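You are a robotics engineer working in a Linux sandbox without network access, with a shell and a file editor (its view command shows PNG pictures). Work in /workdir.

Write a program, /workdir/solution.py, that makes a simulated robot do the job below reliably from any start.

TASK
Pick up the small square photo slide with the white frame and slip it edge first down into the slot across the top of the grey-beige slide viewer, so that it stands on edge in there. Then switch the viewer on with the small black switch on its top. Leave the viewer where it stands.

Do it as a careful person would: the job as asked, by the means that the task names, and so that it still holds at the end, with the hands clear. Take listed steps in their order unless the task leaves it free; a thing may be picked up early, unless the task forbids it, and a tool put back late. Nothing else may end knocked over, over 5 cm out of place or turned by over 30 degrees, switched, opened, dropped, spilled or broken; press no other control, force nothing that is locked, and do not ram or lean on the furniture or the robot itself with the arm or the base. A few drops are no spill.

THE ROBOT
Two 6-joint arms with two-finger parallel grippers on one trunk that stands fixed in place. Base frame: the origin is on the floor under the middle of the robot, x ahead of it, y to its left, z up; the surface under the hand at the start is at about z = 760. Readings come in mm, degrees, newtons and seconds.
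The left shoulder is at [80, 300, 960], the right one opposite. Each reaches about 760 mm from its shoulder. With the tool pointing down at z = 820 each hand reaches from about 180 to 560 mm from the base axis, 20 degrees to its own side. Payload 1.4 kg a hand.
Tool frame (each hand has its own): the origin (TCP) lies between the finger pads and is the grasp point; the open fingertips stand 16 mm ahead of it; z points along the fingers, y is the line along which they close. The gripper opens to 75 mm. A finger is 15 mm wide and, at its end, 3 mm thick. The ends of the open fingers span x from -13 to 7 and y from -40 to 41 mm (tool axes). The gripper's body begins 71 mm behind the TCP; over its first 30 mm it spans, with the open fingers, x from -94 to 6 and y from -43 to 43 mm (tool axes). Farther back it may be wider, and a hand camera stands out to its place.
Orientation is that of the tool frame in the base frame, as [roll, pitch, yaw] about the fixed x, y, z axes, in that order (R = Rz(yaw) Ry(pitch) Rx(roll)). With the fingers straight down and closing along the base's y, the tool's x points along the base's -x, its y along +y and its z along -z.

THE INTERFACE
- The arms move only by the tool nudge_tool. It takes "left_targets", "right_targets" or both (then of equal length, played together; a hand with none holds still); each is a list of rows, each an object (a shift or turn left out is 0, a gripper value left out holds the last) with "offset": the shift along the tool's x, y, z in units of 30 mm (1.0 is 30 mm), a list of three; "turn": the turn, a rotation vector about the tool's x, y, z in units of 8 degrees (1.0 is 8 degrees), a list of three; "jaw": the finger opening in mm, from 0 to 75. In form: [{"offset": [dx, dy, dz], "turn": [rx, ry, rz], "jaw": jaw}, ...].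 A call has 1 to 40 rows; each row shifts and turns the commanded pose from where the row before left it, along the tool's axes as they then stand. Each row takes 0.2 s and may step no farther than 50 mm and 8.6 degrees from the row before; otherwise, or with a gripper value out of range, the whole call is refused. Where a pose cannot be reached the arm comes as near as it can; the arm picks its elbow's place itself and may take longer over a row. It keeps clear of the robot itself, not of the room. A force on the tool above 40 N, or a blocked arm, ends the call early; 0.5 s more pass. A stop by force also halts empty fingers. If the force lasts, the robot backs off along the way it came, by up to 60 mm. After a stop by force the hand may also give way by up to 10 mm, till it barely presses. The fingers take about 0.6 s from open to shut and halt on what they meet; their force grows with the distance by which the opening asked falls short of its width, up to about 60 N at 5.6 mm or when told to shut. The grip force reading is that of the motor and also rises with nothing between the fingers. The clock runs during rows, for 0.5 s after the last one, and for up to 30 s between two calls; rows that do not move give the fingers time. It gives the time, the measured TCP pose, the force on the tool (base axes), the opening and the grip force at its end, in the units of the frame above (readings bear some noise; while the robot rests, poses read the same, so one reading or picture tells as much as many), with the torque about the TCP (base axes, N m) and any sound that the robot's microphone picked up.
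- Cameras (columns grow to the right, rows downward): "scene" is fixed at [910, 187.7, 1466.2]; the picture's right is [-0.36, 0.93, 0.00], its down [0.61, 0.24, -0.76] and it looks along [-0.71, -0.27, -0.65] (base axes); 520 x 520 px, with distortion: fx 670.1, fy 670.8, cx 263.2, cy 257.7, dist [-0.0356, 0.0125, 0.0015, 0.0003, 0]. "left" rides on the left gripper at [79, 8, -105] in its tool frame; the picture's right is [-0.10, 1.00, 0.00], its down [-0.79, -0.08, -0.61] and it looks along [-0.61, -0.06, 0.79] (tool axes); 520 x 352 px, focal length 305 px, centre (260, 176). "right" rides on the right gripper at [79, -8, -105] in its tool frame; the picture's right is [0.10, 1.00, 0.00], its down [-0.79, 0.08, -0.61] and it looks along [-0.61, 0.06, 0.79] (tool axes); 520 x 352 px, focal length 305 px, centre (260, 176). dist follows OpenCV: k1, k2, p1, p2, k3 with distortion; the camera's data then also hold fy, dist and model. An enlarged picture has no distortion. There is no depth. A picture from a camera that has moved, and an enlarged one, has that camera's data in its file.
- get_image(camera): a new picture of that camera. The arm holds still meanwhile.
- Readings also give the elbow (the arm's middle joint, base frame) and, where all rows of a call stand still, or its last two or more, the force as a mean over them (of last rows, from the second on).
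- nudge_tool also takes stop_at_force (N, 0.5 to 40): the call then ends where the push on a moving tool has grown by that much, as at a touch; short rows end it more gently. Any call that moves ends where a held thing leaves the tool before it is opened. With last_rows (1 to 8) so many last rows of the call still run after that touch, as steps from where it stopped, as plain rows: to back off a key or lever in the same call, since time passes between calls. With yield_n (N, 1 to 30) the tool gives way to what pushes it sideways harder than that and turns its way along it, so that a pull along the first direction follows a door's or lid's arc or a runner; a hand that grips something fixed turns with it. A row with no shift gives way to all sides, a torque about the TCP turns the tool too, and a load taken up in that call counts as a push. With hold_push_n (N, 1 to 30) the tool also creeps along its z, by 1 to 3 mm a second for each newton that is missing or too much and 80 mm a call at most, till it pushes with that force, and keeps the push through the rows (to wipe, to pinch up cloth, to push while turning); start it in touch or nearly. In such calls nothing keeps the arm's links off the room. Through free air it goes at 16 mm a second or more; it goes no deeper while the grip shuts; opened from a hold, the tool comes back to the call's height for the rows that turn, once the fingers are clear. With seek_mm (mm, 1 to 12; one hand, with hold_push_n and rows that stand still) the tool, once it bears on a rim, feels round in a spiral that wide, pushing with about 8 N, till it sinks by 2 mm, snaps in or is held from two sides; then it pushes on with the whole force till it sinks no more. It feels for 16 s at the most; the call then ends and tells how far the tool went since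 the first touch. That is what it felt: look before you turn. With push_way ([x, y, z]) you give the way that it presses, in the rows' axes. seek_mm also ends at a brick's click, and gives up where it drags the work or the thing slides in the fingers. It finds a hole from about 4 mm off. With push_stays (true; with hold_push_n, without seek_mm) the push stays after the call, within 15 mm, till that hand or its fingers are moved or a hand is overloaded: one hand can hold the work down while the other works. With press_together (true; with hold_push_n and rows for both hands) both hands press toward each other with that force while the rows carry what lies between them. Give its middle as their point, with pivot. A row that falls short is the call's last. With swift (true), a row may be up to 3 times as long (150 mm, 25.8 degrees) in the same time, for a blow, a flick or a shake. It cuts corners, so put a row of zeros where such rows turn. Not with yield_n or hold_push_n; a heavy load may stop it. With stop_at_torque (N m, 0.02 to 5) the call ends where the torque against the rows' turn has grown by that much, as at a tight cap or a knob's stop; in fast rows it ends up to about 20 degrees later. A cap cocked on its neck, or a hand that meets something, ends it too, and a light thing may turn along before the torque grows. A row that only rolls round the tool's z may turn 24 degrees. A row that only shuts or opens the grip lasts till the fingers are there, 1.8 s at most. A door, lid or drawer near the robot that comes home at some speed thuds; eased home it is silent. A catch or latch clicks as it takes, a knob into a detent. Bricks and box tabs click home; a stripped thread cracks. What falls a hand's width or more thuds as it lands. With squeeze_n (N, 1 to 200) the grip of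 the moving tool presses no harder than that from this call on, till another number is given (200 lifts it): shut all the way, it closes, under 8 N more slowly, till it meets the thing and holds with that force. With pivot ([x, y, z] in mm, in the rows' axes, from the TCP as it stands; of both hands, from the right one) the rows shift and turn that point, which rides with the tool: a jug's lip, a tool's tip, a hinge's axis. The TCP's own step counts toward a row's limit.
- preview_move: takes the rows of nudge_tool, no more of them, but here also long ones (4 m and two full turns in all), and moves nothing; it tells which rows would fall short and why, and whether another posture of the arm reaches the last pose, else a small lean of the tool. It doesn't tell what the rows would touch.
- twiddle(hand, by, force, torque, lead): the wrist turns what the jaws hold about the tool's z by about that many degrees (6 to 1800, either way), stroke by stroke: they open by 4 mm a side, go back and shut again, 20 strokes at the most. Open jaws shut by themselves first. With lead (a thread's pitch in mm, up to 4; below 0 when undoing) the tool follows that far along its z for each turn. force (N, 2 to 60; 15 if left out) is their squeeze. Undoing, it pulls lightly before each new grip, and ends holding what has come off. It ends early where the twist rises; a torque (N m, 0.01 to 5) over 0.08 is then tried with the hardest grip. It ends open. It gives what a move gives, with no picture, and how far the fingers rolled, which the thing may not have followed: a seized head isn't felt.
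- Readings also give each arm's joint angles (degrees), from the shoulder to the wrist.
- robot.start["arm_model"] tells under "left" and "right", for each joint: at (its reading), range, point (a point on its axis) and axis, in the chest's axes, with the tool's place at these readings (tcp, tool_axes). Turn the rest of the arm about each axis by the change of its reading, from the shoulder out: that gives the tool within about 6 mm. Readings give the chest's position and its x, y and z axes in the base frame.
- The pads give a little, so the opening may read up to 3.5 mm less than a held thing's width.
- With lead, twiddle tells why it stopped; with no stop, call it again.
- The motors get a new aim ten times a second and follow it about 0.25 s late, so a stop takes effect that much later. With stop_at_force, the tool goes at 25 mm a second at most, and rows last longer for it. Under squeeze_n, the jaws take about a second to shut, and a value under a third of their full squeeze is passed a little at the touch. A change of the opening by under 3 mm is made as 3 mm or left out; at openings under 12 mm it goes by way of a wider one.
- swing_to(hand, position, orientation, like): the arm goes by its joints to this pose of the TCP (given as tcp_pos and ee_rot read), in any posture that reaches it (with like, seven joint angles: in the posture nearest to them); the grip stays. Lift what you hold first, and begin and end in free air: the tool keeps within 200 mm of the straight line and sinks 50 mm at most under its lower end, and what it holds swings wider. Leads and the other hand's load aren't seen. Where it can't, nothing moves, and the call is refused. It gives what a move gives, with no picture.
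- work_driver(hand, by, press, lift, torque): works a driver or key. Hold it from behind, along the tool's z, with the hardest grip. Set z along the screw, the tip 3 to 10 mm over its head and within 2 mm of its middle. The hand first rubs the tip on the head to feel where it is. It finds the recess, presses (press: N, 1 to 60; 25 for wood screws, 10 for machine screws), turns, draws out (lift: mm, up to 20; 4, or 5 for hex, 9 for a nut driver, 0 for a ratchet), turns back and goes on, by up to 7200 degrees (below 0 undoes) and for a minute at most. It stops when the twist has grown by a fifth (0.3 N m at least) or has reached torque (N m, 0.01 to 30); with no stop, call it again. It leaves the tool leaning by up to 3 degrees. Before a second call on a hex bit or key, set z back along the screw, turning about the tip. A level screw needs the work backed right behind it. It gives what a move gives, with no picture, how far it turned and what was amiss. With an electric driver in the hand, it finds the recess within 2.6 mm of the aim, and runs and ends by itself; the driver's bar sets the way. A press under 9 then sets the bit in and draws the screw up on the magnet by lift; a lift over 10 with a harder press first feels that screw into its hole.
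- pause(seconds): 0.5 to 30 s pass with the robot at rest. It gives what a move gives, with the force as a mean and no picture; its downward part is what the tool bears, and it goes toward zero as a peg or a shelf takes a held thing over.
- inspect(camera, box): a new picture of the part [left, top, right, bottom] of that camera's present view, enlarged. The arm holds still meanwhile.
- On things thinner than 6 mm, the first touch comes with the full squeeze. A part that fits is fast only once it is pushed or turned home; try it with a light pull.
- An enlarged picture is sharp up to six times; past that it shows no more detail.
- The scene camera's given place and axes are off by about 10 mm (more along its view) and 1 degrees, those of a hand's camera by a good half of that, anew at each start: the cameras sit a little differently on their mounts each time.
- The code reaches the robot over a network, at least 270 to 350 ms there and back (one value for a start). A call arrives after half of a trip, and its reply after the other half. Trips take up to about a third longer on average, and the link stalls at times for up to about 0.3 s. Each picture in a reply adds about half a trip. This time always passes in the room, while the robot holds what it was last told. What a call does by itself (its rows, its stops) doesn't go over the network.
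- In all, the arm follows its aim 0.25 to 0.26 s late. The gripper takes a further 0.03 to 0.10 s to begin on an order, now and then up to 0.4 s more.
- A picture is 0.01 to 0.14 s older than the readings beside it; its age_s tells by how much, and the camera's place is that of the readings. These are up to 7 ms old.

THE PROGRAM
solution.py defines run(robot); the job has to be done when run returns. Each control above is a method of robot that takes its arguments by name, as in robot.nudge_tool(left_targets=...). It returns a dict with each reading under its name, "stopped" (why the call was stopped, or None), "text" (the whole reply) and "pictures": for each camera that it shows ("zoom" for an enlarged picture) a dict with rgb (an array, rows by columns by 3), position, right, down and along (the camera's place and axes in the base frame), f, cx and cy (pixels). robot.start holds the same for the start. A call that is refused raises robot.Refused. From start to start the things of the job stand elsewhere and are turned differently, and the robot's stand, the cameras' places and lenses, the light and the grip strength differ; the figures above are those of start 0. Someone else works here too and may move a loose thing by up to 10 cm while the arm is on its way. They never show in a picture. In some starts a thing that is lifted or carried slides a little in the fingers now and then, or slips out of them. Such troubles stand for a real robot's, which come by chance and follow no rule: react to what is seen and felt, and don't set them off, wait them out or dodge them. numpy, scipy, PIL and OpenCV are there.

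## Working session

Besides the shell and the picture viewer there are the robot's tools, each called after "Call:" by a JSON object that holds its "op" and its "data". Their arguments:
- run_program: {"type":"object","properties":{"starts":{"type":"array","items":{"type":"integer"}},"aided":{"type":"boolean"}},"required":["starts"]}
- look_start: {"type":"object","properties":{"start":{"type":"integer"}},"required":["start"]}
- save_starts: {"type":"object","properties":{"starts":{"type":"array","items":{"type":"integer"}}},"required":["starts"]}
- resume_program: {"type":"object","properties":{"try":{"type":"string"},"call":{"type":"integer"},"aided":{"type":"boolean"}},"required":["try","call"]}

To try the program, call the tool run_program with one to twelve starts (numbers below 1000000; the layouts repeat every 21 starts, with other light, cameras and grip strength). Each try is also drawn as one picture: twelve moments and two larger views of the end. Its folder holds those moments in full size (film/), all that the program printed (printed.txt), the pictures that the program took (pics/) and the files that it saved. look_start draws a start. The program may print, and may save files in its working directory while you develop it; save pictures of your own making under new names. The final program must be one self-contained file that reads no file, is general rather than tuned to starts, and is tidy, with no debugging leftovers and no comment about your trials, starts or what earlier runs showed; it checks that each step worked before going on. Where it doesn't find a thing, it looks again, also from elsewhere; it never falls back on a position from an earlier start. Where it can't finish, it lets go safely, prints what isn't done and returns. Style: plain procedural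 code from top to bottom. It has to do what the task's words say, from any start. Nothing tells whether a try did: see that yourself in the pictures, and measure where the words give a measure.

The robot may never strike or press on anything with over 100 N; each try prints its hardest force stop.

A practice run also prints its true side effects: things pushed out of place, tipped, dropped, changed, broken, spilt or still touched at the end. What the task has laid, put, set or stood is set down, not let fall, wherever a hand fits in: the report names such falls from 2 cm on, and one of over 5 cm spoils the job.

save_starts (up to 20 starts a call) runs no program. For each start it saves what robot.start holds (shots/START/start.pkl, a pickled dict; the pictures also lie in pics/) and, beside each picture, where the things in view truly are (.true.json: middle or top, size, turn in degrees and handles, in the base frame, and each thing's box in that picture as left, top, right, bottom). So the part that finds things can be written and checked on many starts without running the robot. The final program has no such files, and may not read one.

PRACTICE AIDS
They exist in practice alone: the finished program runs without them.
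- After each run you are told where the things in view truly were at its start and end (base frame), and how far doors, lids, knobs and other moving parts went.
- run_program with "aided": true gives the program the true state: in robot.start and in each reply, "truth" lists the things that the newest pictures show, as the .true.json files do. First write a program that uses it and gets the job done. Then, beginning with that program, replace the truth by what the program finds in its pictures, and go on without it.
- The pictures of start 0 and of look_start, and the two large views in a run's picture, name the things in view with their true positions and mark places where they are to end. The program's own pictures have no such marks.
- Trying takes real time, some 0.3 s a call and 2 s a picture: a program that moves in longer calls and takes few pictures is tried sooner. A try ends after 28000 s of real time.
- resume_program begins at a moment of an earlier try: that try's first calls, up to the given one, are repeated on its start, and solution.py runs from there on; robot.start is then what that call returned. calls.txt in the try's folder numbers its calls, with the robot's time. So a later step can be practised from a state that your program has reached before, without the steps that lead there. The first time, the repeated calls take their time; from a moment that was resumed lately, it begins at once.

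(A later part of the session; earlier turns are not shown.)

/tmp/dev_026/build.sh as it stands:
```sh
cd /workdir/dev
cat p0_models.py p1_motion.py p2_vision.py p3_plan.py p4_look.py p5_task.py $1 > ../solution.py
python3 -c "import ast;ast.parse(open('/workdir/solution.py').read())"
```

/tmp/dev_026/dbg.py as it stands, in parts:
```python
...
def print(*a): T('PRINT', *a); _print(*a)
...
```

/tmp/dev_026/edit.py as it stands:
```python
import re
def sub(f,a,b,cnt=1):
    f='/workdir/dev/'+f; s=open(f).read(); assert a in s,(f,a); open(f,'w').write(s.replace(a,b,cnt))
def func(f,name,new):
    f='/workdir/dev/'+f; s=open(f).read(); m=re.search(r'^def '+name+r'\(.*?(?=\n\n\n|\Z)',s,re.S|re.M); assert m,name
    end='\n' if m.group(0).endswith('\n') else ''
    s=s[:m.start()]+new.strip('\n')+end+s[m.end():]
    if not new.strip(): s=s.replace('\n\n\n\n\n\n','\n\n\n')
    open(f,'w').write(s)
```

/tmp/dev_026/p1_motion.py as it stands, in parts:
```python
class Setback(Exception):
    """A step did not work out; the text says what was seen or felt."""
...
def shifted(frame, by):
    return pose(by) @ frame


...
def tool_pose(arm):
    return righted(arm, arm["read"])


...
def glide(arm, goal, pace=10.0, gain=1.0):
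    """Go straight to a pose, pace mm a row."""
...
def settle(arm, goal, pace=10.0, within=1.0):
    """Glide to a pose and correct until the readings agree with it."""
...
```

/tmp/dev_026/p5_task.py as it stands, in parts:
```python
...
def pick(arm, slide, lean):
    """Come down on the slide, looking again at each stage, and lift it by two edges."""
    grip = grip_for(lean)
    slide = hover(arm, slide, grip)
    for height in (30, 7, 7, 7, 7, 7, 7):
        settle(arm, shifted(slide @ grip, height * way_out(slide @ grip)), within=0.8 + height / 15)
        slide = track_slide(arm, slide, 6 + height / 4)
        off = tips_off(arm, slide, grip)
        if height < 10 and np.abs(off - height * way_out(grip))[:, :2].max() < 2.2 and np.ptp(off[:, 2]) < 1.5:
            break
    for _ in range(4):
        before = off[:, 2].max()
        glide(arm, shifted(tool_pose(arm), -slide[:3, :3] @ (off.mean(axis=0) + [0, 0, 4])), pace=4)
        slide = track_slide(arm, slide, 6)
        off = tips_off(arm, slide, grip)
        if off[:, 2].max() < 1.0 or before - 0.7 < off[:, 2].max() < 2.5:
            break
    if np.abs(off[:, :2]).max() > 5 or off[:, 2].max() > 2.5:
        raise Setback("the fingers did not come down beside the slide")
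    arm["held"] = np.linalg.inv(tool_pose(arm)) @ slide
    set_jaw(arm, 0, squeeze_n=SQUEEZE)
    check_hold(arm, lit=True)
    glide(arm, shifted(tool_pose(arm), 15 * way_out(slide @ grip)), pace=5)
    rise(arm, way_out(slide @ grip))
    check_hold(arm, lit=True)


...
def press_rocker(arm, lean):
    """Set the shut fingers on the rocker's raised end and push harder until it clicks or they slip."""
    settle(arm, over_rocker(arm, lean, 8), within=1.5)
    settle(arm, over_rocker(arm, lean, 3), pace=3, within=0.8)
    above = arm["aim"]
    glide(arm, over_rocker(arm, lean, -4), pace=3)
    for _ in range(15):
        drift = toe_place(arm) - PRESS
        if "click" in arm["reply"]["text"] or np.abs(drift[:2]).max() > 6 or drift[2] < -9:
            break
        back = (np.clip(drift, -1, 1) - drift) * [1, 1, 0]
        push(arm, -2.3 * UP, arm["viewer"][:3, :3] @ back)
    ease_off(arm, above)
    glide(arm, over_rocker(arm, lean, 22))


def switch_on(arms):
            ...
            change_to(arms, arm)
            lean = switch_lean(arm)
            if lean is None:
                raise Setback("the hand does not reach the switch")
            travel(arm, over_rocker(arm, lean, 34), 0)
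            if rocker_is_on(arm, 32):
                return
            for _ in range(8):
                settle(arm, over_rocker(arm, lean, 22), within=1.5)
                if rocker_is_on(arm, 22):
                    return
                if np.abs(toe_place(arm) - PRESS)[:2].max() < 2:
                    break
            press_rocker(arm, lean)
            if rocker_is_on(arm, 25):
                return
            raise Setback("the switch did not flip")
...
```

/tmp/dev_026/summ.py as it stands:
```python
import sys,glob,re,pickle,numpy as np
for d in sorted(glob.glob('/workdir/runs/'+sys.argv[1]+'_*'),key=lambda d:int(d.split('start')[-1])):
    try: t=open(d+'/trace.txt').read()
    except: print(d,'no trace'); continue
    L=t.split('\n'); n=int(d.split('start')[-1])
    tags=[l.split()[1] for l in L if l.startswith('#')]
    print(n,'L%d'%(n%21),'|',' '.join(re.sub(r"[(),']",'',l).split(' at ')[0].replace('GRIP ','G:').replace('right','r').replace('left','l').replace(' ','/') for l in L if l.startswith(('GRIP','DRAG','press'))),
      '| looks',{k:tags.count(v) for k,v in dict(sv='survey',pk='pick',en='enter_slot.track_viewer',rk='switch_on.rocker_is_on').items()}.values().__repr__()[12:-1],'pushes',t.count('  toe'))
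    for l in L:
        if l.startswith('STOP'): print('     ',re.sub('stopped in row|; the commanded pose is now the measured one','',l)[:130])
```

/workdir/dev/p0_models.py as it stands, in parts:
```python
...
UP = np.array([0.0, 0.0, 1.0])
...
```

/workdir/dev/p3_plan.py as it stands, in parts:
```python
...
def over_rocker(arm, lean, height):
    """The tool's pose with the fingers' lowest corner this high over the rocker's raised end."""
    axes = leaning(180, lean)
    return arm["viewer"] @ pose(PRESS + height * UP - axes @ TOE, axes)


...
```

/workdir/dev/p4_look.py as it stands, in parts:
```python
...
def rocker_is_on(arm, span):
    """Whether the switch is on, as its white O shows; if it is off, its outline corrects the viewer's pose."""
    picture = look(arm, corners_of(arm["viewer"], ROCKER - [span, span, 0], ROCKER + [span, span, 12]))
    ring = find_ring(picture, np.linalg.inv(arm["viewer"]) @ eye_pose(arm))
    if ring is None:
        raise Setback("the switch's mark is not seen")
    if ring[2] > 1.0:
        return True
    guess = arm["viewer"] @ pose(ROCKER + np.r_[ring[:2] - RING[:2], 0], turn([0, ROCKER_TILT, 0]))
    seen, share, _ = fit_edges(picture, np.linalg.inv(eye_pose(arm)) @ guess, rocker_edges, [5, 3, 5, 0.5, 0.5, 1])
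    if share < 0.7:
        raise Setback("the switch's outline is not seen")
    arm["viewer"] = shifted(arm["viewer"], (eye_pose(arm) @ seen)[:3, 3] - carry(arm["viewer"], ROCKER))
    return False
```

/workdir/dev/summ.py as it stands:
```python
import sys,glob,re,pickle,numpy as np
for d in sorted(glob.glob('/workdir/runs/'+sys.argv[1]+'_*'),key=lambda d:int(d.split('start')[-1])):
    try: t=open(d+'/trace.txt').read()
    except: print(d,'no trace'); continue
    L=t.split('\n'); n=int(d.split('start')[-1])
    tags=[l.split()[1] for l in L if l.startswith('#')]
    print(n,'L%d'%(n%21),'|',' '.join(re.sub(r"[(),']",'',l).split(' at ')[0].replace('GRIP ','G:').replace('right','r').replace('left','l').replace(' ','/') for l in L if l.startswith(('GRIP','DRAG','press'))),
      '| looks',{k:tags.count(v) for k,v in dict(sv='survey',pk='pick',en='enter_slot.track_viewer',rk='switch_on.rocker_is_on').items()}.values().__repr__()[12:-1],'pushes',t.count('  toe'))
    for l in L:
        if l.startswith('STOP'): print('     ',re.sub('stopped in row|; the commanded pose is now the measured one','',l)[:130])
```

View /workdir/pics/a.png

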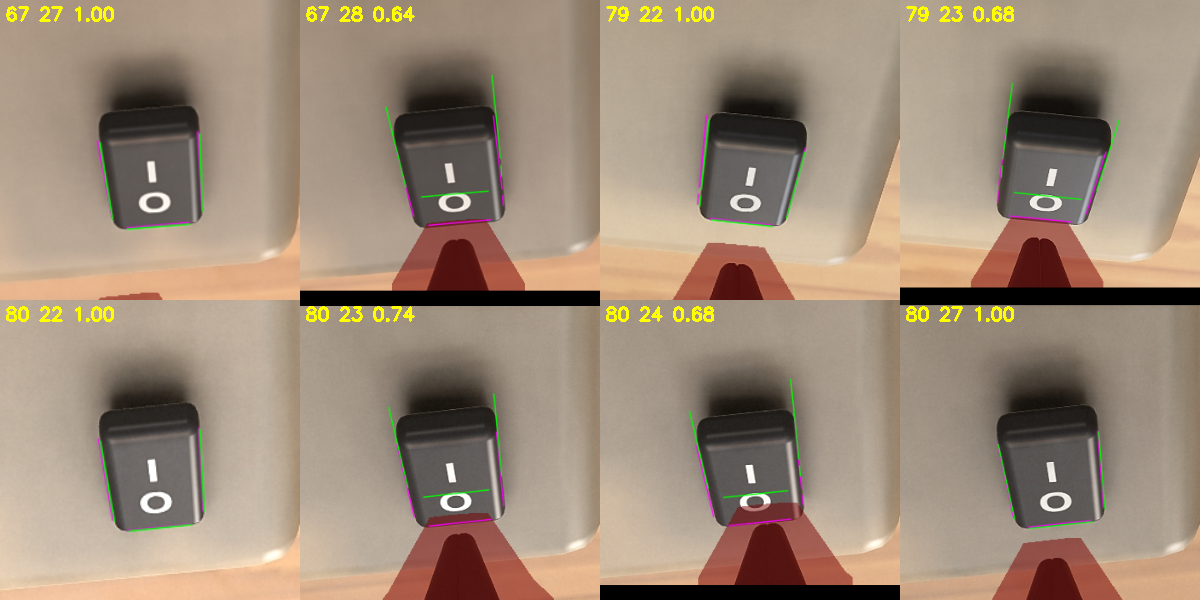

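```bash
cd /workdir && python3 - <<'EOF'
exec(open('/workdir/dev/edit.py').read())
sub('p5_task.py','settle(arm, over_rocker(arm, lean, 22), within=1.5)','settle(arm, over_rocker(arm, lean, 27), within=1.5)')
sub('p5_task.py','glide(arm, over_rocker(arm, lean, 22))','glide(arm, over_rocker(arm, lean, 27))')
sub('p4_look.py','''    if share < 0.7:
        raise Setback("the switch's outline''','''    if share < 0.8:
        raise Setback("the switch's outline''')
sub('p5_task.py','glide(arm, shifted(tool_pose(arm), -slide[:3, :3] @ (off.mean(axis=0) + [0, 0, 4])), pace=4)','glide(arm, shifted(slide @ grip, -4 * UP), pace=4)')
EOF
sh dev/build.sh dbg.py; python3 - <<'EOF'
import glob,re,numpy as np
v=[]
for d in glob.glob('/workdir/runs/02[4-9]_*/trace.txt'):
    v+=[float(x) for x in re.findall(r'on False \[([\d.]+)\]',open(d).read())]
print(np.sort(v)[:20],len(v))
EOF
cat > dev/t34.py <<'EOF'
import glob,re,sys,numpy as np
R=[]
for d in sorted(glob.glob('/workdir/runs/'+sys.argv[1]+'_*/trace.txt')):
    L=open(d).read().split('\n')
    for i,l in enumerate(L[:-1]):
        m=re.search(r'tips \[([^\]]*)\]',l)
        if m and ('check_hold' in L[i+1] or 'come down' in L[i+1]):
            v=np.array(m.group(1).split(),float); R.append([abs(v[[0,3]]).max(),abs(v[[1,4]]).max(),v[[2,5]].max(),abs(v[2]-v[5]),'come down' in L[i+1]])
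R=np.array(R); np.set_printoptions(precision=2,suppress=True); print(len(R),'mean',R.mean(0),'p90',np.percentile(R,90,axis=0),'max',R.max(0))
EOF
python3 dev/t34.py '02[4569]'
```

```text
[0.74 0.88 0.88 0.92 0.92 0.92 0.92 0.92 0.92 0.96 1.   1.   1.   1.
 1.   1.   1.   1.   1.   1.  ] 78
49 mean [1.04 1.08 0.94 0.81 0.06] p90 [1.8  1.78 2.04 1.74 0.  ] max [6.6 5.2 5.1 5.1 1. ]
```

Call:
{"op": "run_program", "data": {"starts": [87,88,89,90,91,92,95,96,97,72], "aided": true}}

```text
start 87: the program ran to its end; ended at 113 s after 79 calls; force stops 0; side effects: none; picture: runs/030_start87/film.png
truly, at the start (base frame, mm): photo slide middle [444.0, -229.0, 761.0], turned -96.0 degrees; slide viewer slot top [421.0, 20.0, 782.0], turned 90.0 degrees; slide viewer switch middle [469.0, 45.0, 849.0], turned to -0.0 degrees (shut 0.0, open 24.0); battery tester button middle [620.0, 330.0, 784.0], slid to -0.0 (shut 0.0, open 2.0); rechargeable battery middle [630.0, 270.0, 767.0], turned 90.0 degrees; rechargeable battery middle [630.0, 230.0, 767.0], turned -105.0 degrees; battery tester middle [640.0, 350.0, 773.0], turned -90.0 degrees; coin middle [590.0, -460.0, 761.0], turned -30.0 degrees; slide viewer middle [443.0, 20.0, 802.0], turned 90.0 degrees; coin middle [595.0, -496.0, 761.0], turned -30.0 degrees; coin middle [630.0, -460.0, 761.0], turned -30.0 degrees; money jar lid middle [699.0, -370.0, 898.0], turned to -0.0 degrees (shut 0.0, open 110.0); counting money jar middle [705.0, -370.0, 830.0], turned -90.0 degrees; coin middle [585.0, -532.0, 761.0], turned -30.0 degrees; coin middle [638.0, -496.0, 761.0], turned -30.0 degrees; coin middle [671.0, -460.0, 761.0], turned -30.0 degrees
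truly, at the end (base frame, mm): photo slide middle [422.0, 22.0, 807.0], turned -1.0 degrees; slide viewer slot top [421.0, 20.0, 782.0], turned 90.0 degrees; slide viewer switch middle [468.0, 45.0, 849.0], turned to 24.0 degrees (shut 0.0, open 24.0); tin of metal polish middle [410.0, -640.0, 771.0], turned -90.0 degrees; coin middle [590.0, -460.0, 761.0], turned -30.0 degrees; coin middle [595.0, -496.0, 761.0], turned -30.0 degrees; battery tester button middle [620.0, 330.0, 784.0], slid to -0.0 (shut 0.0, open 2.0); coin middle [585.0, -532.0, 761.0], turned -30.0 degrees; coin middle [630.0, -460.0, 761.0], turned -30.0 degrees; battery tester middle [640.0, 350.0, 773.0], turned -90.0 degrees; rechargeable battery middle [630.0, 270.0, 767.0], turned 90.0 degrees; coin middle [638.0, -496.0, 761.0], turned -30.0 degrees; coin middle [629.0, -532.0, 761.0], turned -30.0 degrees; money jar lid middle [699.0, -370.0, 898.0], turned to -0.0 degrees (shut 0.0, open 110.0); rechargeable battery middle [630.0, 230.0, 767.0], turned -105.0 degrees; coin middle [671.0, -460.0, 761.0], turned -30.0 degrees
truly, parts that move: slide viewer switch turns from 0 (shut) to 24 (open) degrees: -0 at the start, -0 to 24 on the way, 24 at the end; battery tester button slides from 0 (shut) to 2 (open) mm: -0 at the start, -0 to -0 on the way, -0 at the end; money jar lid turns from 0 (shut) to 110 (open) degrees: -0 at the start, -0 to -0 on the way, -0 at the end; money jar zero button slides from 0 (shut) to 2 (open) mm: -0 at the start, -0 to -0 on the way, -0 at the end
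Done: the slide stands in the slot and the viewer is on.

start 88: the program ran to its end; ended at 111 s after 78 calls; force stops 0; side effects: none; picture: runs/030_start88/film.png
truly, at the start (base frame, mm): photo slide middle [384.0, -172.0, 761.0], turned 122.0 degrees; slide viewer slot top [421.0, 70.0, 782.0], turned 90.0 degrees; slide viewer switch middle [469.0, 95.0, 849.0], turned to -0.0 degrees (shut 0.0, open 24.0); coin middle [590.0, -410.0, 761.0], turned -30.0 degrees; slide viewer middle [443.0, 70.0, 802.0], turned 90.0 degrees; battery tester button middle [620.0, 380.0, 784.0], slid to -0.0 (shut 0.0, open 2.0); rechargeable battery middle [630.0, 320.0, 767.0], turned 90.0 degrees; rechargeable battery middle [630.0, 280.0, 767.0], turned -105.0 degrees; coin middle [595.0, -446.0, 761.0], turned -30.0 degrees; battery tester middle [640.0, 400.0, 773.0], turned -90.0 degrees; coin middle [630.0, -410.0, 761.0], turned -30.0 degrees; money jar lid middle [699.0, -320.0, 898.0], turned to -0.0 degrees (shut 0.0, open 110.0); coin middle [638.0, -446.0, 761.0], turned -30.0 degrees; counting money jar middle [705.0, -320.0, 830.0], turned -90.0 degrees; coin middle [671.0, -410.0, 761.0], turned -30.0 degrees; coin middle [680.0, -446.0, 761.0], turned -30.0 degrees
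truly, at the end (base frame, mm): photo slide middle [421.0, 68.0, 807.0], turned -180.0 degrees; slide viewer slot top [421.0, 70.0, 782.0], turned 90.0 degrees; slide viewer switch middle [467.0, 95.0, 849.0], turned to 24.0 degrees (shut 0.0, open 24.0); tin of metal polish middle [410.0, -590.0, 771.0], turned -90.0 degrees; coin middle [590.0, -410.0, 761.0], turned -30.0 degrees; coin middle [595.0, -446.0, 761.0], turned -30.0 degrees; coin middle [585.0, -482.0, 761.0], turned -30.0 degrees; battery tester button middle [620.0, 380.0, 784.0], slid to -0.0 (shut 0.0, open 2.0); slide viewer middle [443.0, 70.0, 802.0], turned 90.0 degrees; coin middle [630.0, -410.0, 761.0], turned -30.0 degrees; rechargeable battery middle [630.0, 320.0, 767.0], turned 90.0 degrees; battery tester middle [640.0, 400.0, 773.0], turned -90.0 degrees; rechargeable battery middle [630.0, 280.0, 767.0], turned -105.0 degrees; coin middle [638.0, -446.0, 761.0], turned -30.0 degrees; coin middle [629.0, -482.0, 761.0], turned -30.0 degrees; money jar lid middle [699.0, -320.0, 898.0], turned to -0.0 degrees (shut 0.0, open 110.0)
truly, parts that move: slide viewer switch turns from 0 (shut) to 24 (open) degrees: -0 at the start, -0 to 24 on the way, 24 at the end; battery tester button slides from 0 (shut) to 2 (open) mm: -0 at the start, -0 to -0 on the way, -0 at the end; money jar lid turns from 0 (shut) to 110 (open) degrees: -0 at the start, -0 to -0 on the way, -0 at the end; lantern crank turns from 0 (shut) to 360 (open) degrees: 0 at the start, 0 to 0 on the way, 0 at the end
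Looking again: the slide is not where it was
Done: the slide stands in the slot and the viewer is on.

start 89: the program ran to its end; ended at 188 s after 143 calls; force stops 1, the hardest at 40 N; side effects: none; picture: runs/030_start89/film.png
truly, at the start (base frame, mm): photo slide middle [506.0, -199.0, 761.0], turned 56.0 degrees; slide viewer slot top [471.0, 20.0, 782.0], turned 90.0 degrees; slide viewer switch middle [519.0, 45.0, 849.0], turned to -0.0 degrees (shut 0.0, open 24.0); battery tester button middle [670.0, 330.0, 784.0], slid to -0.0 (shut 0.0, open 2.0); rechargeable battery middle [680.0, 270.0, 767.0], turned 90.0 degrees; slide viewer middle [493.0, 20.0, 802.0], turned 90.0 degrees; rechargeable battery middle [680.0, 230.0, 767.0], turned -105.0 degrees; coin middle [640.0, -460.0, 761.0], turned -30.0 degrees; battery tester middle [690.0, 350.0, 773.0], turned -90.0 degrees; coin middle [645.0, -496.0, 761.0], turned -30.0 degrees; coin middle [680.0, -460.0, 761.0], turned -30.0 degrees; coin middle [635.0, -532.0, 761.0], turned -30.0 degrees; money jar lid middle [749.0, -370.0, 898.0], turned to -0.0 degrees (shut 0.0, open 110.0); tin of metal polish middle [460.0, -640.0, 771.0], turned -90.0 degrees; counting money jar middle [755.0, -370.0, 830.0], turned -90.0 degrees; coin middle [688.0, -496.0, 761.0], turned -30.0 degrees
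truly, at the end (base frame, mm): photo slide middle [473.0, 21.0, 807.0], turned -179.0 degrees; slide viewer slot top [472.0, 20.0, 782.0], turned 90.0 degrees; slide viewer switch middle [518.0, 45.0, 849.0], turned to 24.0 degrees (shut 0.0, open 24.0); tin of metal polish middle [460.0, -640.0, 771.0], turned -90.0 degrees; coin middle [640.0, -460.0, 761.0], turned -30.0 degrees; coin middle [645.0, -496.0, 761.0], turned -30.0 degrees; battery tester button middle [670.0, 330.0, 784.0], slid to -0.0 (shut 0.0, open 2.0); coin middle [635.0, -532.0, 761.0], turned -30.0 degrees; coin middle [680.0, -460.0, 761.0], turned -30.0 degrees; battery tester middle [690.0, 350.0, 773.0], turned -90.0 degrees; rechargeable battery middle [680.0, 270.0, 767.0], turned 90.0 degrees; slide viewer middle [494.0, 20.0, 802.0], turned 90.0 degrees; coin middle [688.0, -496.0, 761.0], turned -30.0 degrees; coin middle [679.0, -532.0, 761.0], turned -30.0 degrees; rechargeable battery middle [680.0, 230.0, 767.0], turned -105.0 degrees; money jar lid middle [749.0, -370.0, 898.0], turned to -0.0 degrees (shut 0.0, open 110.0)
truly, parts that move: slide viewer switch turns from 0 (shut) to 24 (open) degrees: -0 at the start, -0 to 24 on the way, 24 at the end; battery tester button slides from 0 (shut) to 2 (open) mm: -0 at the start, -0 to -0 on the way, -0 at the end; money jar lid turns from 0 (shut) to 110 (open) degrees: -0 at the start, -0 to -0 on the way, -0 at the end; money jar zero button slides from 0 (shut) to 2 (open) mm: -0 at the start, -0 to -0 on the way, -0 at the end
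Looking again: stopped in row 2 (left hand): the force on the tool passed its limit at 40 N (the readings are from after the stop); the commanded pose is now the measured one
Done: the slide stands in the slot and the viewer is on.

start 90: the program ran to its end; ended at 126 s after 80 calls; force stops 0; side effects: none; picture: runs/030_start90/film.png
truly, at the start (base frame, mm): photo slide middle [378.0, -96.0, 761.0], turned 138.0 degrees; slide viewer slot top [471.0, 70.0, 782.0], turned 90.0 degrees; slide viewer switch middle [519.0, 95.0, 849.0], turned to -0.0 degrees (shut 0.0, open 24.0); slide viewer middle [493.0, 70.0, 802.0], turned 90.0 degrees; coin middle [640.0, -410.0, 761.0], turned -30.0 degrees; rechargeable battery middle [680.0, 280.0, 767.0], turned -105.0 degrees; rechargeable battery middle [680.0, 320.0, 767.0], turned 90.0 degrees; tin of metal polish middle [460.0, -590.0, 771.0], turned -90.0 degrees; battery tester middle [690.0, 400.0, 773.0], turned -90.0 degrees; coin middle [680.0, -410.0, 761.0], turned -30.0 degrees; counting money jar middle [755.0, -320.0, 830.0], turned -90.0 degrees; coin middle [721.0, -410.0, 761.0], turned -30.0 degrees; felt polishing block middle [470.0, -720.0, 789.0], turned -90.0 degrees; music box middle [680.0, -630.0, 795.0], turned -90.0 degrees
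truly, at the end (base frame, mm): photo slide middle [473.0, 72.0, 807.0], turned -179.0 degrees; slide viewer slot top [471.0, 70.0, 782.0], turned 90.0 degrees; slide viewer switch middle [518.0, 95.0, 849.0], turned to 24.0 degrees (shut 0.0, open 24.0); tin of metal polish middle [460.0, -590.0, 771.0], turned -90.0 degrees; coin middle [640.0, -410.0, 761.0], turned -30.0 degrees; slide viewer middle [494.0, 70.0, 802.0], turned 90.0 degrees; coin middle [635.0, -482.0, 761.0], turned -30.0 degrees; coin middle [645.0, -446.0, 761.0], turned -30.0 degrees; felt polishing block middle [470.0, -720.0, 789.0], turned -90.0 degrees; rechargeable battery middle [680.0, 320.0, 767.0], turned 90.0 degrees; coin middle [680.0, -410.0, 761.0], turned -30.0 degrees; battery tester middle [690.0, 400.0, 773.0], turned -90.0 degrees; rechargeable battery middle [680.0, 280.0, 767.0], turned -105.0 degrees; coin middle [679.0, -482.0, 761.0], turned -30.0 degrees; coin middle [688.0, -446.0, 761.0], turned -30.0 degrees
truly, parts that move: slide viewer switch turns from 0 (shut) to 24 (open) degrees: -0 at the start, -0 to 24 on the way, 24 at the end; battery tester button slides from 0 (shut) to 2 (open) mm: -0 at the start, -0 to -0 on the way, -0 at the end
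Looking again: the slide is not where it was
Done: the slide stands in the slot and the viewer is on.

start 91: the program ran to its end; ended at 206 s after 151 calls; force stops 0; side effects: none; picture: runs/030_start91/film.png
truly, at the start (base frame, mm): photo slide middle [525.0, -153.0, 761.0], turned -54.0 degrees; slide viewer slot top [521.0, 20.0, 782.0], turned 90.0 degrees; slide viewer switch middle [569.0, 45.0, 849.0], turned to -0.0 degrees (shut 0.0, open 24.0); slide viewer middle [543.0, 20.0, 802.0], turned 90.0 degrees; battery tester button middle [720.0, 330.0, 784.0], slid to -0.0 (shut 0.0, open 2.0); coin middle [690.0, -460.0, 761.0], turned -30.0 degrees; rechargeable battery middle [730.0, 270.0, 767.0], turned 90.0 degrees; rechargeable battery middle [730.0, 230.0, 767.0], turned -105.0 degrees; battery tester middle [740.0, 350.0, 773.0], turned -90.0 degrees; tin of metal polish middle [510.0, -640.0, 771.0], turned -90.0 degrees; coin middle [695.0, -496.0, 761.0], turned -30.0 degrees; coin middle [685.0, -532.0, 761.0], turned -30.0 degrees; coin middle [730.0, -460.0, 761.0], turned -30.0 degrees; money jar lid middle [799.0, -370.0, 898.0], turned to -0.0 degrees (shut 0.0, open 110.0); coin middle [738.0, -496.0, 761.0], turned -30.0 degrees; counting money jar middle [805.0, -370.0, 830.0], turned -90.0 degrees
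truly, at the end (base frame, mm): photo slide middle [523.0, 17.0, 807.0], turned 88.0 degrees; slide viewer slot top [525.0, 20.0, 782.0], turned 89.0 degrees; slide viewer switch middle [572.0, 44.0, 849.0], turned to 24.0 degrees (shut 0.0, open 24.0); tin of metal polish middle [510.0, -640.0, 771.0], turned -90.0 degrees; lantern crank middle [530.0, 710.0, 794.0], turned to 0.0 degrees (shut 0.0, open 360.0); coin middle [690.0, -460.0, 761.0], turned -30.0 degrees; coin middle [695.0, -496.0, 761.0], turned -30.0 degrees; battery tester button middle [720.0, 330.0, 784.0], slid to -0.0 (shut 0.0, open 2.0); coin middle [685.0, -532.0, 761.0], turned -30.0 degrees
truly, parts that move: slide viewer switch turns from 0 (shut) to 24 (open) degrees: -0 at the start, -0 to 24 on the way, 24 at the end; battery tester button slides from 0 (shut) to 2 (open) mm: -0 at the start, -0 to -0 on the way, -0 at the end; money jar lid turns from 0 (shut) to 110 (open) degrees: -0 at the start, -0 to -0 on the way, -0 at the end; lantern crank turns from 0 (shut) to 360 (open) degrees: 0 at the start, 0 to 0 on the way, 0 at the end; money jar zero button slides from 0 (shut) to 2 (open) mm: -0 at the start, -0 to -0 on the way, -0 at the end
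Looking again: the slide is not where it was
Done: the slide stands in the slot and the viewer is on.

start 92: the program ran to its end; ended at 172 s after 126 calls; force stops 0; side effects: none; picture: runs/030_start92/film.png
truly, at the start (base frame, mm): photo slide middle [328.0, -35.0, 761.0], turned -34.0 degrees; slide viewer slot top [421.0, 20.0, 782.0], turned 90.0 degrees; slide viewer switch middle [469.0, 45.0, 849.0], turned to -0.0 degrees (shut 0.0, open 24.0); battery tester button middle [620.0, 330.0, 784.0], slid to -0.0 (shut 0.0, open 2.0); rechargeable battery middle [630.0, 270.0, 767.0], turned 90.0 degrees; rechargeable battery middle [630.0, 230.0, 767.0], turned -105.0 degrees; battery tester middle [640.0, 350.0, 773.0], turned -90.0 degrees; coin middle [590.0, -460.0, 761.0], turned -30.0 degrees; slide viewer middle [443.0, 20.0, 802.0], turned 90.0 degrees; coin middle [595.0, -496.0, 761.0], turned -30.0 degrees; coin middle [630.0, -460.0, 761.0], turned -30.0 degrees; counting money jar middle [705.0, -370.0, 830.0], turned -90.0 degrees; coin middle [585.0, -532.0, 761.0], turned -30.0 degrees; coin middle [638.0, -496.0, 761.0], turned -30.0 degrees; coin middle [629.0, -532.0, 761.0], turned -30.0 degrees; tin of metal polish middle [410.0, -640.0, 771.0], turned -90.0 degrees
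truly, at the end (base frame, mm): photo slide middle [423.0, 21.0, 807.0], turned -179.0 degrees; slide viewer slot top [421.0, 20.0, 782.0], turned 90.0 degrees; slide viewer switch middle [468.0, 45.0, 849.0], turned to 24.0 degrees (shut 0.0, open 24.0); tin of metal polish middle [410.0, -640.0, 771.0], turned -90.0 degrees; coin middle [590.0, -460.0, 761.0], turned -30.0 degrees; battery tester button middle [620.0, 330.0, 784.0], slid to -0.0 (shut 0.0, open 2.0); coin middle [595.0, -496.0, 761.0], turned -30.0 degrees; coin middle [585.0, -532.0, 761.0], turned -30.0 degrees; battery tester middle [640.0, 350.0, 773.0], turned -90.0 degrees; coin middle [630.0, -460.0, 761.0], turned -30.0 degrees; rechargeable battery middle [630.0, 270.0, 767.0], turned 90.0 degrees; coin middle [638.0, -496.0, 761.0], turned -30.0 degrees; rechargeable battery middle [630.0, 230.0, 767.0], turned -105.0 degrees; coin middle [629.0, -532.0, 761.0], turned -30.0 degrees; slide viewer middle [444.0, 20.0, 802.0], turned 90.0 degrees; coin middle [671.0, -460.0, 761.0], turned -30.0 degrees
truly, parts that move: slide viewer switch turns from 0 (shut) to 24 (open) degrees: -0 at the start, -0 to 24 on the way, 24 at the end; battery tester button slides from 0 (shut) to 2 (open) mm: -0 at the start, -0 to -0 on the way, -0 at the end; money jar lid turns from 0 (shut) to 110 (open) degrees: -0 at the start, -0 to -0 on the way, -0 at the end
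Looking again: the viewer is not seen where it was
Done: the slide stands in the slot and the viewer is on.

start 95: the program ran to its end; ended at 161 s after 106 calls; force stops 1, the hardest at 40 N; side effects: none; picture: runs/030_start95/film.png
truly, at the start (base frame, mm): photo slide middle [570.0, -67.0, 761.0], turned -106.0 degrees; slide viewer switch middle [519.0, 95.0, 849.0], turned to -0.0 degrees (shut 0.0, open 24.0); slide viewer middle [493.0, 70.0, 802.0], turned 90.0 degrees; coin middle [640.0, -410.0, 761.0], turned -30.0 degrees; battery tester button middle [670.0, 380.0, 784.0], slid to -0.0 (shut 0.0, open 2.0); rechargeable battery middle [680.0, 320.0, 767.0], turned 90.0 degrees; rechargeable battery middle [680.0, 280.0, 767.0], turned -105.0 degrees; coin middle [645.0, -446.0, 761.0], turned -30.0 degrees; tin of metal polish middle [460.0, -590.0, 771.0], turned -90.0 degrees; coin middle [635.0, -482.0, 761.0], turned -30.0 degrees; coin middle [680.0, -410.0, 761.0], turned -30.0 degrees; battery tester middle [690.0, 400.0, 773.0], turned -90.0 degrees; coin middle [688.0, -446.0, 761.0], turned -30.0 degrees; money jar lid middle [749.0, -320.0, 898.0], turned to -0.0 degrees (shut 0.0, open 110.0); coin middle [679.0, -482.0, 761.0], turned -30.0 degrees; counting money jar middle [755.0, -320.0, 830.0], turned -90.0 degrees
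truly, at the end (base frame, mm): slide viewer switch middle [517.0, 95.0, 849.0], turned to 24.0 degrees (shut 0.0, open 24.0); tin of metal polish middle [460.0, -590.0, 771.0], turned -90.0 degrees; coin middle [640.0, -410.0, 761.0], turned -30.0 degrees; coin middle [635.0, -482.0, 761.0], turned -30.0 degrees; coin middle [645.0, -446.0, 761.0], turned -30.0 degrees; slide viewer middle [493.0, 70.0, 802.0], turned 90.0 degrees; battery tester button middle [670.0, 380.0, 784.0], slid to -0.0 (shut 0.0, open 2.0); felt polishing block middle [470.0, -720.0, 789.0], turned -90.0 degrees; coin middle [680.0, -410.0, 761.0], turned -30.0 degrees; rechargeable battery middle [680.0, 320.0, 767.0], turned 90.0 degrees; battery tester middle [690.0, 400.0, 773.0], turned -90.0 degrees; rechargeable battery middle [680.0, 280.0, 767.0], turned -105.0 degrees; coin middle [679.0, -482.0, 761.0], turned -30.0 degrees; coin middle [688.0, -446.0, 761.0], turned -30.0 degrees; lantern crank middle [480.0, 760.0, 794.0], turned to 0.0 degrees (shut 0.0, open 360.0)
truly, parts that move: slide viewer switch turns from 0 (shut) to 24 (open) degrees: -0 at the start, -0 to 24 on the way, 24 at the end; battery tester button slides from 0 (shut) to 2 (open) mm: -0 at the start, -0 to -0 on the way, -0 at the end; money jar lid turns from 0 (shut) to 110 (open) degrees: -0 at the start, -0 to -0 on the way, -0 at the end; money jar zero button slides from 0 (shut) to 2 (open) mm: -0 at the start, -0 to -0 on the way, -0 at the end; lantern crank turns from 0 (shut) to 360 (open) degrees: 0 at the start, 0 to 0 on the way, 0 at the end
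Looking again: stopped in row 2 (left hand): the force on the tool passed its limit at 40 N (the readings are from after the stop); the commanded pose is now the measured one
Done: the slide stands in the slot and the viewer is on.

start 96: the program ran to its end; ended at 103 s after 76 calls; force stops 0; side effects: none; picture: runs/030_start96/film.png
truly, at the start (base frame, mm): photo slide middle [516.0, -213.0, 761.0], turned -83.0 degrees; slide viewer slot top [471.0, -30.0, 782.0], turned 90.0 degrees; slide viewer switch middle [519.0, -5.0, 849.0], turned to -0.0 degrees (shut 0.0, open 24.0); battery tester button middle [670.0, 280.0, 784.0], slid to -0.0 (shut 0.0, open 2.0); slide viewer middle [493.0, -30.0, 802.0], turned 90.0 degrees; battery tester middle [690.0, 300.0, 773.0], turned -90.0 degrees; rechargeable battery middle [680.0, 220.0, 767.0], turned 90.0 degrees; rechargeable battery middle [680.0, 180.0, 767.0], turned -105.0 degrees; coin middle [640.0, -510.0, 761.0], turned -30.0 degrees; coin middle [645.0, -546.0, 761.0], turned -30.0 degrees; money jar lid middle [749.0, -420.0, 898.0], turned to -0.0 degrees (shut 0.0, open 110.0); coin middle [680.0, -510.0, 761.0], turned -30.0 degrees; counting money jar middle [755.0, -420.0, 830.0], turned -90.0 degrees; coin middle [635.0, -582.0, 761.0], turned -30.0 degrees; coin middle [688.0, -546.0, 761.0], turned -30.0 degrees; money jar zero button middle [780.0, -420.0, 909.0], slid to -0.0 (shut 0.0, open 2.0)
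truly, at the end (base frame, mm): photo slide middle [472.0, -30.0, 807.0], turned 0.0 degrees; slide viewer slot top [471.0, -30.0, 782.0], turned 90.0 degrees; slide viewer switch middle [517.0, -5.0, 849.0], turned to 24.0 degrees (shut 0.0, open 24.0); tin of metal polish middle [460.0, -690.0, 771.0], turned -90.0 degrees; coin middle [640.0, -510.0, 761.0], turned -30.0 degrees; battery tester button middle [670.0, 280.0, 784.0], slid to -0.0 (shut 0.0, open 2.0); coin middle [645.0, -546.0, 761.0], turned -30.0 degrees; slide viewer middle [493.0, -30.0, 802.0], turned 90.0 degrees; battery tester middle [690.0, 300.0, 773.0], turned -90.0 degrees; coin middle [635.0, -582.0, 761.0], turned -30.0 degrees; coin middle [680.0, -510.0, 761.0], turned -30.0 degrees; rechargeable battery middle [680.0, 220.0, 767.0], turned 90.0 degrees
truly, parts that move: slide viewer switch turns from 0 (shut) to 24 (open) degrees: -0 at the start, -0 to 24 on the way, 24 at the end; battery tester button slides from 0 (shut) to 2 (open) mm: -0 at the start, -0 to -0 on the way, -0 at the end; money jar lid turns from 0 (shut) to 110 (open) degrees: -0 at the start, -0 to -0 on the way, -0 at the end; money jar zero button slides from 0 (shut) to 2 (open) mm: -0 at the start, -0 to -0 on the way, -0 at the end
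Done: the slide stands in the slot and the viewer is on.

start 97: the program ran to its end; ended at 172 s after 123 calls; force stops 0; side effects: none; picture: runs/030_start97/film.png
truly, at the start (base frame, mm): photo slide middle [515.0, -133.0, 761.0], turned 155.0 degrees; slide viewer switch middle [469.0, 45.0, 849.0], turned to -0.0 degrees (shut 0.0, open 24.0); battery tester button middle [620.0, 330.0, 784.0], slid to -0.0 (shut 0.0, open 2.0); rechargeable battery middle [630.0, 270.0, 767.0], turned 90.0 degrees; rechargeable battery middle [630.0, 230.0, 767.0], turned -105.0 degrees; battery tester middle [640.0, 350.0, 773.0], turned -90.0 degrees; coin middle [590.0, -460.0, 761.0], turned -30.0 degrees; slide viewer middle [443.0, 20.0, 802.0], turned 90.0 degrees; coin middle [595.0, -496.0, 761.0], turned -30.0 degrees; coin middle [630.0, -460.0, 761.0], turned -30.0 degrees; money jar lid middle [699.0, -370.0, 898.0], turned to -0.0 degrees (shut 0.0, open 110.0); counting money jar middle [705.0, -370.0, 830.0], turned -90.0 degrees; coin middle [585.0, -532.0, 761.0], turned -30.0 degrees; coin middle [638.0, -496.0, 761.0], turned -30.0 degrees; coin middle [671.0, -460.0, 761.0], turned -30.0 degrees; coin middle [629.0, -532.0, 761.0], turned -30.0 degrees
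truly, at the end (base frame, mm): photo slide middle [421.0, 22.0, 807.0], turned -90.0 degrees; slide viewer switch middle [467.0, 45.0, 849.0], turned to 24.0 degrees (shut 0.0, open 24.0); tin of metal polish middle [410.0, -640.0, 771.0], turned -90.0 degrees; coin middle [590.0, -460.0, 761.0], turned -30.0 degrees; battery tester button middle [620.0, 330.0, 784.0], slid to -0.0 (shut 0.0, open 2.0); coin middle [595.0, -496.0, 761.0], turned -30.0 degrees; coin middle [585.0, -532.0, 761.0], turned -30.0 degrees; battery tester middle [640.0, 350.0, 773.0], turned -90.0 degrees; coin middle [630.0, -460.0, 761.0], turned -30.0 degrees; rechargeable battery middle [630.0, 270.0, 767.0], turned 90.0 degrees; coin middle [638.0, -496.0, 761.0], turned -30.0 degrees; rechargeable battery middle [630.0, 230.0, 767.0], turned -105.0 degrees; money jar lid middle [699.0, -370.0, 898.0], turned to -0.0 degrees (shut 0.0, open 110.0); coin middle [629.0, -532.0, 761.0], turned -30.0 degrees; coin middle [671.0, -460.0, 761.0], turned -30.0 degrees; slide viewer middle [443.0, 20.0, 802.0], turned 90.0 degrees
truly, parts that move: slide viewer switch turns from 0 (shut) to 24 (open) degrees: -0 at the start, -0 to 24 on the way, 24 at the end; battery tester button slides from 0 (shut) to 2 (open) mm: -0 at the start, -0 to -0 on the way, -0 at the end; money jar lid turns from 0 (shut) to 110 (open) degrees: -0 at the start, -0 to -0 on the way, -0 at the end
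Looking again: the slide is not where it was
Done: the slide stands in the slot and the viewer is on.

start 72: the program ran to its end; ended at 161 s after 114 calls; force stops 0; side effects: none; picture: runs/030_start72/film.png
truly, at the start (base frame, mm): photo slide middle [575.0, -154.0, 761.0], turned 59.0 degrees; slide viewer slot top [521.0, 20.0, 782.0], turned 90.0 degrees; slide viewer switch middle [569.0, 45.0, 849.0], turned to -0.0 degrees (shut 0.0, open 24.0); slide viewer middle [543.0, 20.0, 802.0], turned 90.0 degrees; battery tester button middle [720.0, 330.0, 784.0], slid to -0.0 (shut 0.0, open 2.0); rechargeable battery middle [730.0, 270.0, 767.0], turned 90.0 degrees; rechargeable battery middle [730.0, 230.0, 767.0], turned -105.0 degrees; battery tester middle [740.0, 350.0, 773.0], turned -90.0 degrees; money jar lid middle [799.0, -370.0, 898.0], turned to -0.0 degrees (shut 0.0, open 110.0); counting money jar middle [805.0, -370.0, 830.0], turned -90.0 degrees; lantern crank middle [530.0, 710.0, 794.0], turned to 0.0 degrees (shut 0.0, open 360.0)
truly, at the end (base frame, mm): photo slide middle [523.0, 19.0, 807.0], turned -179.0 degrees; slide viewer slot top [521.0, 20.0, 782.0], turned 90.0 degrees; slide viewer switch middle [567.0, 45.0, 849.0], turned to 24.0 degrees (shut 0.0, open 24.0); tin of metal polish middle [510.0, -640.0, 771.0], turned -90.0 degrees; lantern crank middle [530.0, 710.0, 794.0], turned to 0.0 degrees (shut 0.0, open 360.0); battery tester button middle [720.0, 330.0, 784.0], slid to -0.0 (shut 0.0, open 2.0)
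truly, parts that move: slide viewer switch turns from 0 (shut) to 24 (open) degrees: -0 at the start, -0 to 24 on the way, 24 at the end; battery tester button slides from 0 (shut) to 2 (open) mm: -0 at the start, -0 to -0 on the way, -0 at the end; money jar lid turns from 0 (shut) to 110 (open) degrees: -0 at the start, -0 to -0 on the way, -0 at the end; lantern crank turns from 0 (shut) to 360 (open) degrees: 0 at the start, 0 to 0 on the way, 0 at the end
Done: the slide stands in the slot and the viewer is on.
```

```bash
cd /workdir && python3 dev/summ.py 030; python3 dev/t34.py 030; for s in 89 95; do echo == $s; grep -B9 -A2 "^STOP" runs/030_start$s/trace.txt | cut -c1-75; done; echo == 92; grep -B8 "not seen where" runs/030_start92/trace.txt | cut -c1-150; echo == 91; grep -E "^#" runs/030_start91/trace.txt | sed -e 's/ t .* V/ V/' | awk '{k=$2 $4 $5; if (k!=p) print; p=k}' | tail -14
```

```text
72 L9 | G:r/237/-30 G:r/96/30 press/l/-32 | looks [3, 9, 3, 4] pushes 14
87 L3 | G:r/86/30 press/l/-17 | looks [1, 4, 5, 4] pushes 11
88 L4 | G:r/120/30 G:r/121/30 press/l/-17 | looks [2, 8, 3, 3] pushes 8
89 L5 | G:r/144/0 G:r/95/30 press/l/-17 | looks [5, 9, 9, 3] pushes 15
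      STOP switch_on.press_rocker  2 (left hand): the force on the tool passed its limit at 40 N (the readings are from after the stop) 
90 L6 | G:r/320/30 G:r/320/30 press/l/-17 | looks [2, 6, 3, 3] pushes 15
91 L7 | G:r/128/0 G:r/216/-30 G:r/82/30 press/l/-32 | looks [6, 10, 5, 10] pushes 10
92 L8 | G:r/324/30 G:r/125/30 press/l/-17 | looks [3, 9, 6, 4] pushes 11
95 L11 | G:r/250/-30 G:r/95/30 press/l/-17 | looks [4, 8, 3, 3] pushes 6
      STOP switch_on.press_rocker  2 (left hand): the force on the tool passed its limit at 40 N (the readings are from after the stop) 
96 L12 | G:r/96/30 press/r/-22 | looks [1, 4, 4, 4] pushes 14
97 L13 | G:r/153/-10 G:r/110/30 G:r/109/30 press/l/-17 | looks [6, 10, 5, 3] pushes 13
16 mean [0.86 0.55 0.57 0.26 0.  ] p90 [1.5  0.95 0.95 0.5  0.  ] max [1.8 1.8 1.  0.6 0. ]
== 89
      toe [38.6 25.8 97.2] F [ 3.2 -2.   0. ]
      toe [40.  25.9 95.5] F [10.5 -6.1  0.4]
      toe [40.7 23.7 98.3] F [ 9.6 -6.3  0.6]
      toe [39.5 25.5 93.6] F [ 4.8 -2.7  1.4]
      toe [39.  26.2 92.8] F [-1.   0.1  2.9]
      toe [39.1 25.7 92.4] F [ 2.9 -2.1  4.6]
      toe [38.1 24.8 91.7] F [ 6.  -3.1  7.8]
      toe [37.5 24.1 90.7] F [-1.   0.5  9. ]
      toe [37.  23.6 90.1] F [-1.4  1.1 10.5]
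STOP switch_on.press_rocker stopped in row 2 (left hand): the force on the 
HEARD switch_on.press_rocker ['heard: click'] t 176.5
      toe [37.3 23.9 91.7] F [-0.2 -0.2  0.6]
== 95
#31 switch_on.rocker_is_on t 141.1 tcp [514.4  90.9 900.2] jaw 0.0 S [471.0
      ring [51.  25.   0.8]
      on False [1.0] [-0.1 -0.  -0.7]
press left -17
      toe [ 39.1  25.1 101.4] F [ 0.9 -0.3  1.2]
      toe [39.  25.2 95.9] F [10.1 -5.9  2.5]
      toe [38.8 25.5 94.5] F [ 3.7 -2.9  5.8]
      toe [38.4 24.9 93.8] F [ 3.2 -2.1  7.6]
      toe [38.1 24.9 93.1] F [ 0.4 -1.2  7.8]
STOP switch_on.press_rocker stopped in row 2 (left hand): the force on the 
HEARD switch_on.press_rocker ['heard: click'] t 149.2
      toe [38.2 23.5 93.2] F [ 3.  -1.1  1.4]
== 92
#14 enter_slot.check_hold t 54.5 tcp [405.9  20.9 858.2] jaw 49.0 S [422.0, 21.0, 839.0] 91 V [443.0, 20.0, 802.0]
      [1.0, 0.44] held change [-0. -0.  0.  0. -0. -0.] raw [-0.4  0.1 -4. ]
#15 enter_slot.track_viewer t 54.5 tcp [405.9  20.9 858.2] jaw 49.0 S [422.0, 21.0, 839.0] 91 V [443.0, 20.0, 802.0]
      [0.93] [422.6  20.4 761.9] -1.6 tilt [-2.8 -0.5] trust 0.5 edge [ 0.9  0.5 54.5] rot [-0.1 -2.   0.3]
      EDGE est 0.9 0.5 54.5 true 1.9 1.0 54.0
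#16 enter_slot.check_hold t 57.3 tcp [405.4  19.7 844.9] jaw 49.0 S [422.0, 19.0, 826.0] 91 V [443.0, 20.0, 802.0]
      [1.0, 0.35] held change [-0.1 -0.   0.   0.  -0.   0. ] raw [-0.3 -1.  -6.3]
#17 enter_slot.track_viewer t 57.3 tcp [405.4  19.7 844.9] jaw 49.0 S [422.0, 19.0, 826.0] 91 V [443.0, 20.0, 802.0]
PRINT Looking again: the viewer is not seen where it was
== 91
#25 enter_slot.check_hold V [543.0, 20.0, 802.0]
#26 enter_slot.track_viewer V [543.0, 20.0, 802.0]
#27 enter_slot.check_hold V [544.0, 20.0, 802.0]
#28 enter_slot.track_viewer V [544.0, 20.0, 802.0]
#29 enter_slot.check_hold V [545.0, 20.0, 802.0]
#30 enter_slot.track_viewer V [545.0, 20.0, 802.0]
#31 enter_slot.check_hold V [547.0, 20.0, 802.0]
#32 enter_slot.track_viewer V [547.0, 20.0, 802.0]
#33 enter_slot.check_hold V [547.0, 20.0, 802.0]
#34 enter_slot.track_viewer V [547.0, 20.0, 802.0]
#35 face_viewer V [547.0, 20.0, 802.0]
#36 stands_in_slot V [547.0, 20.0, 802.0]
#37 switch_on.face_viewer V [547.0, 20.0, 802.0]
#38 switch_on.rocker_is_on V [547.0, 20.0, 802.0]
```

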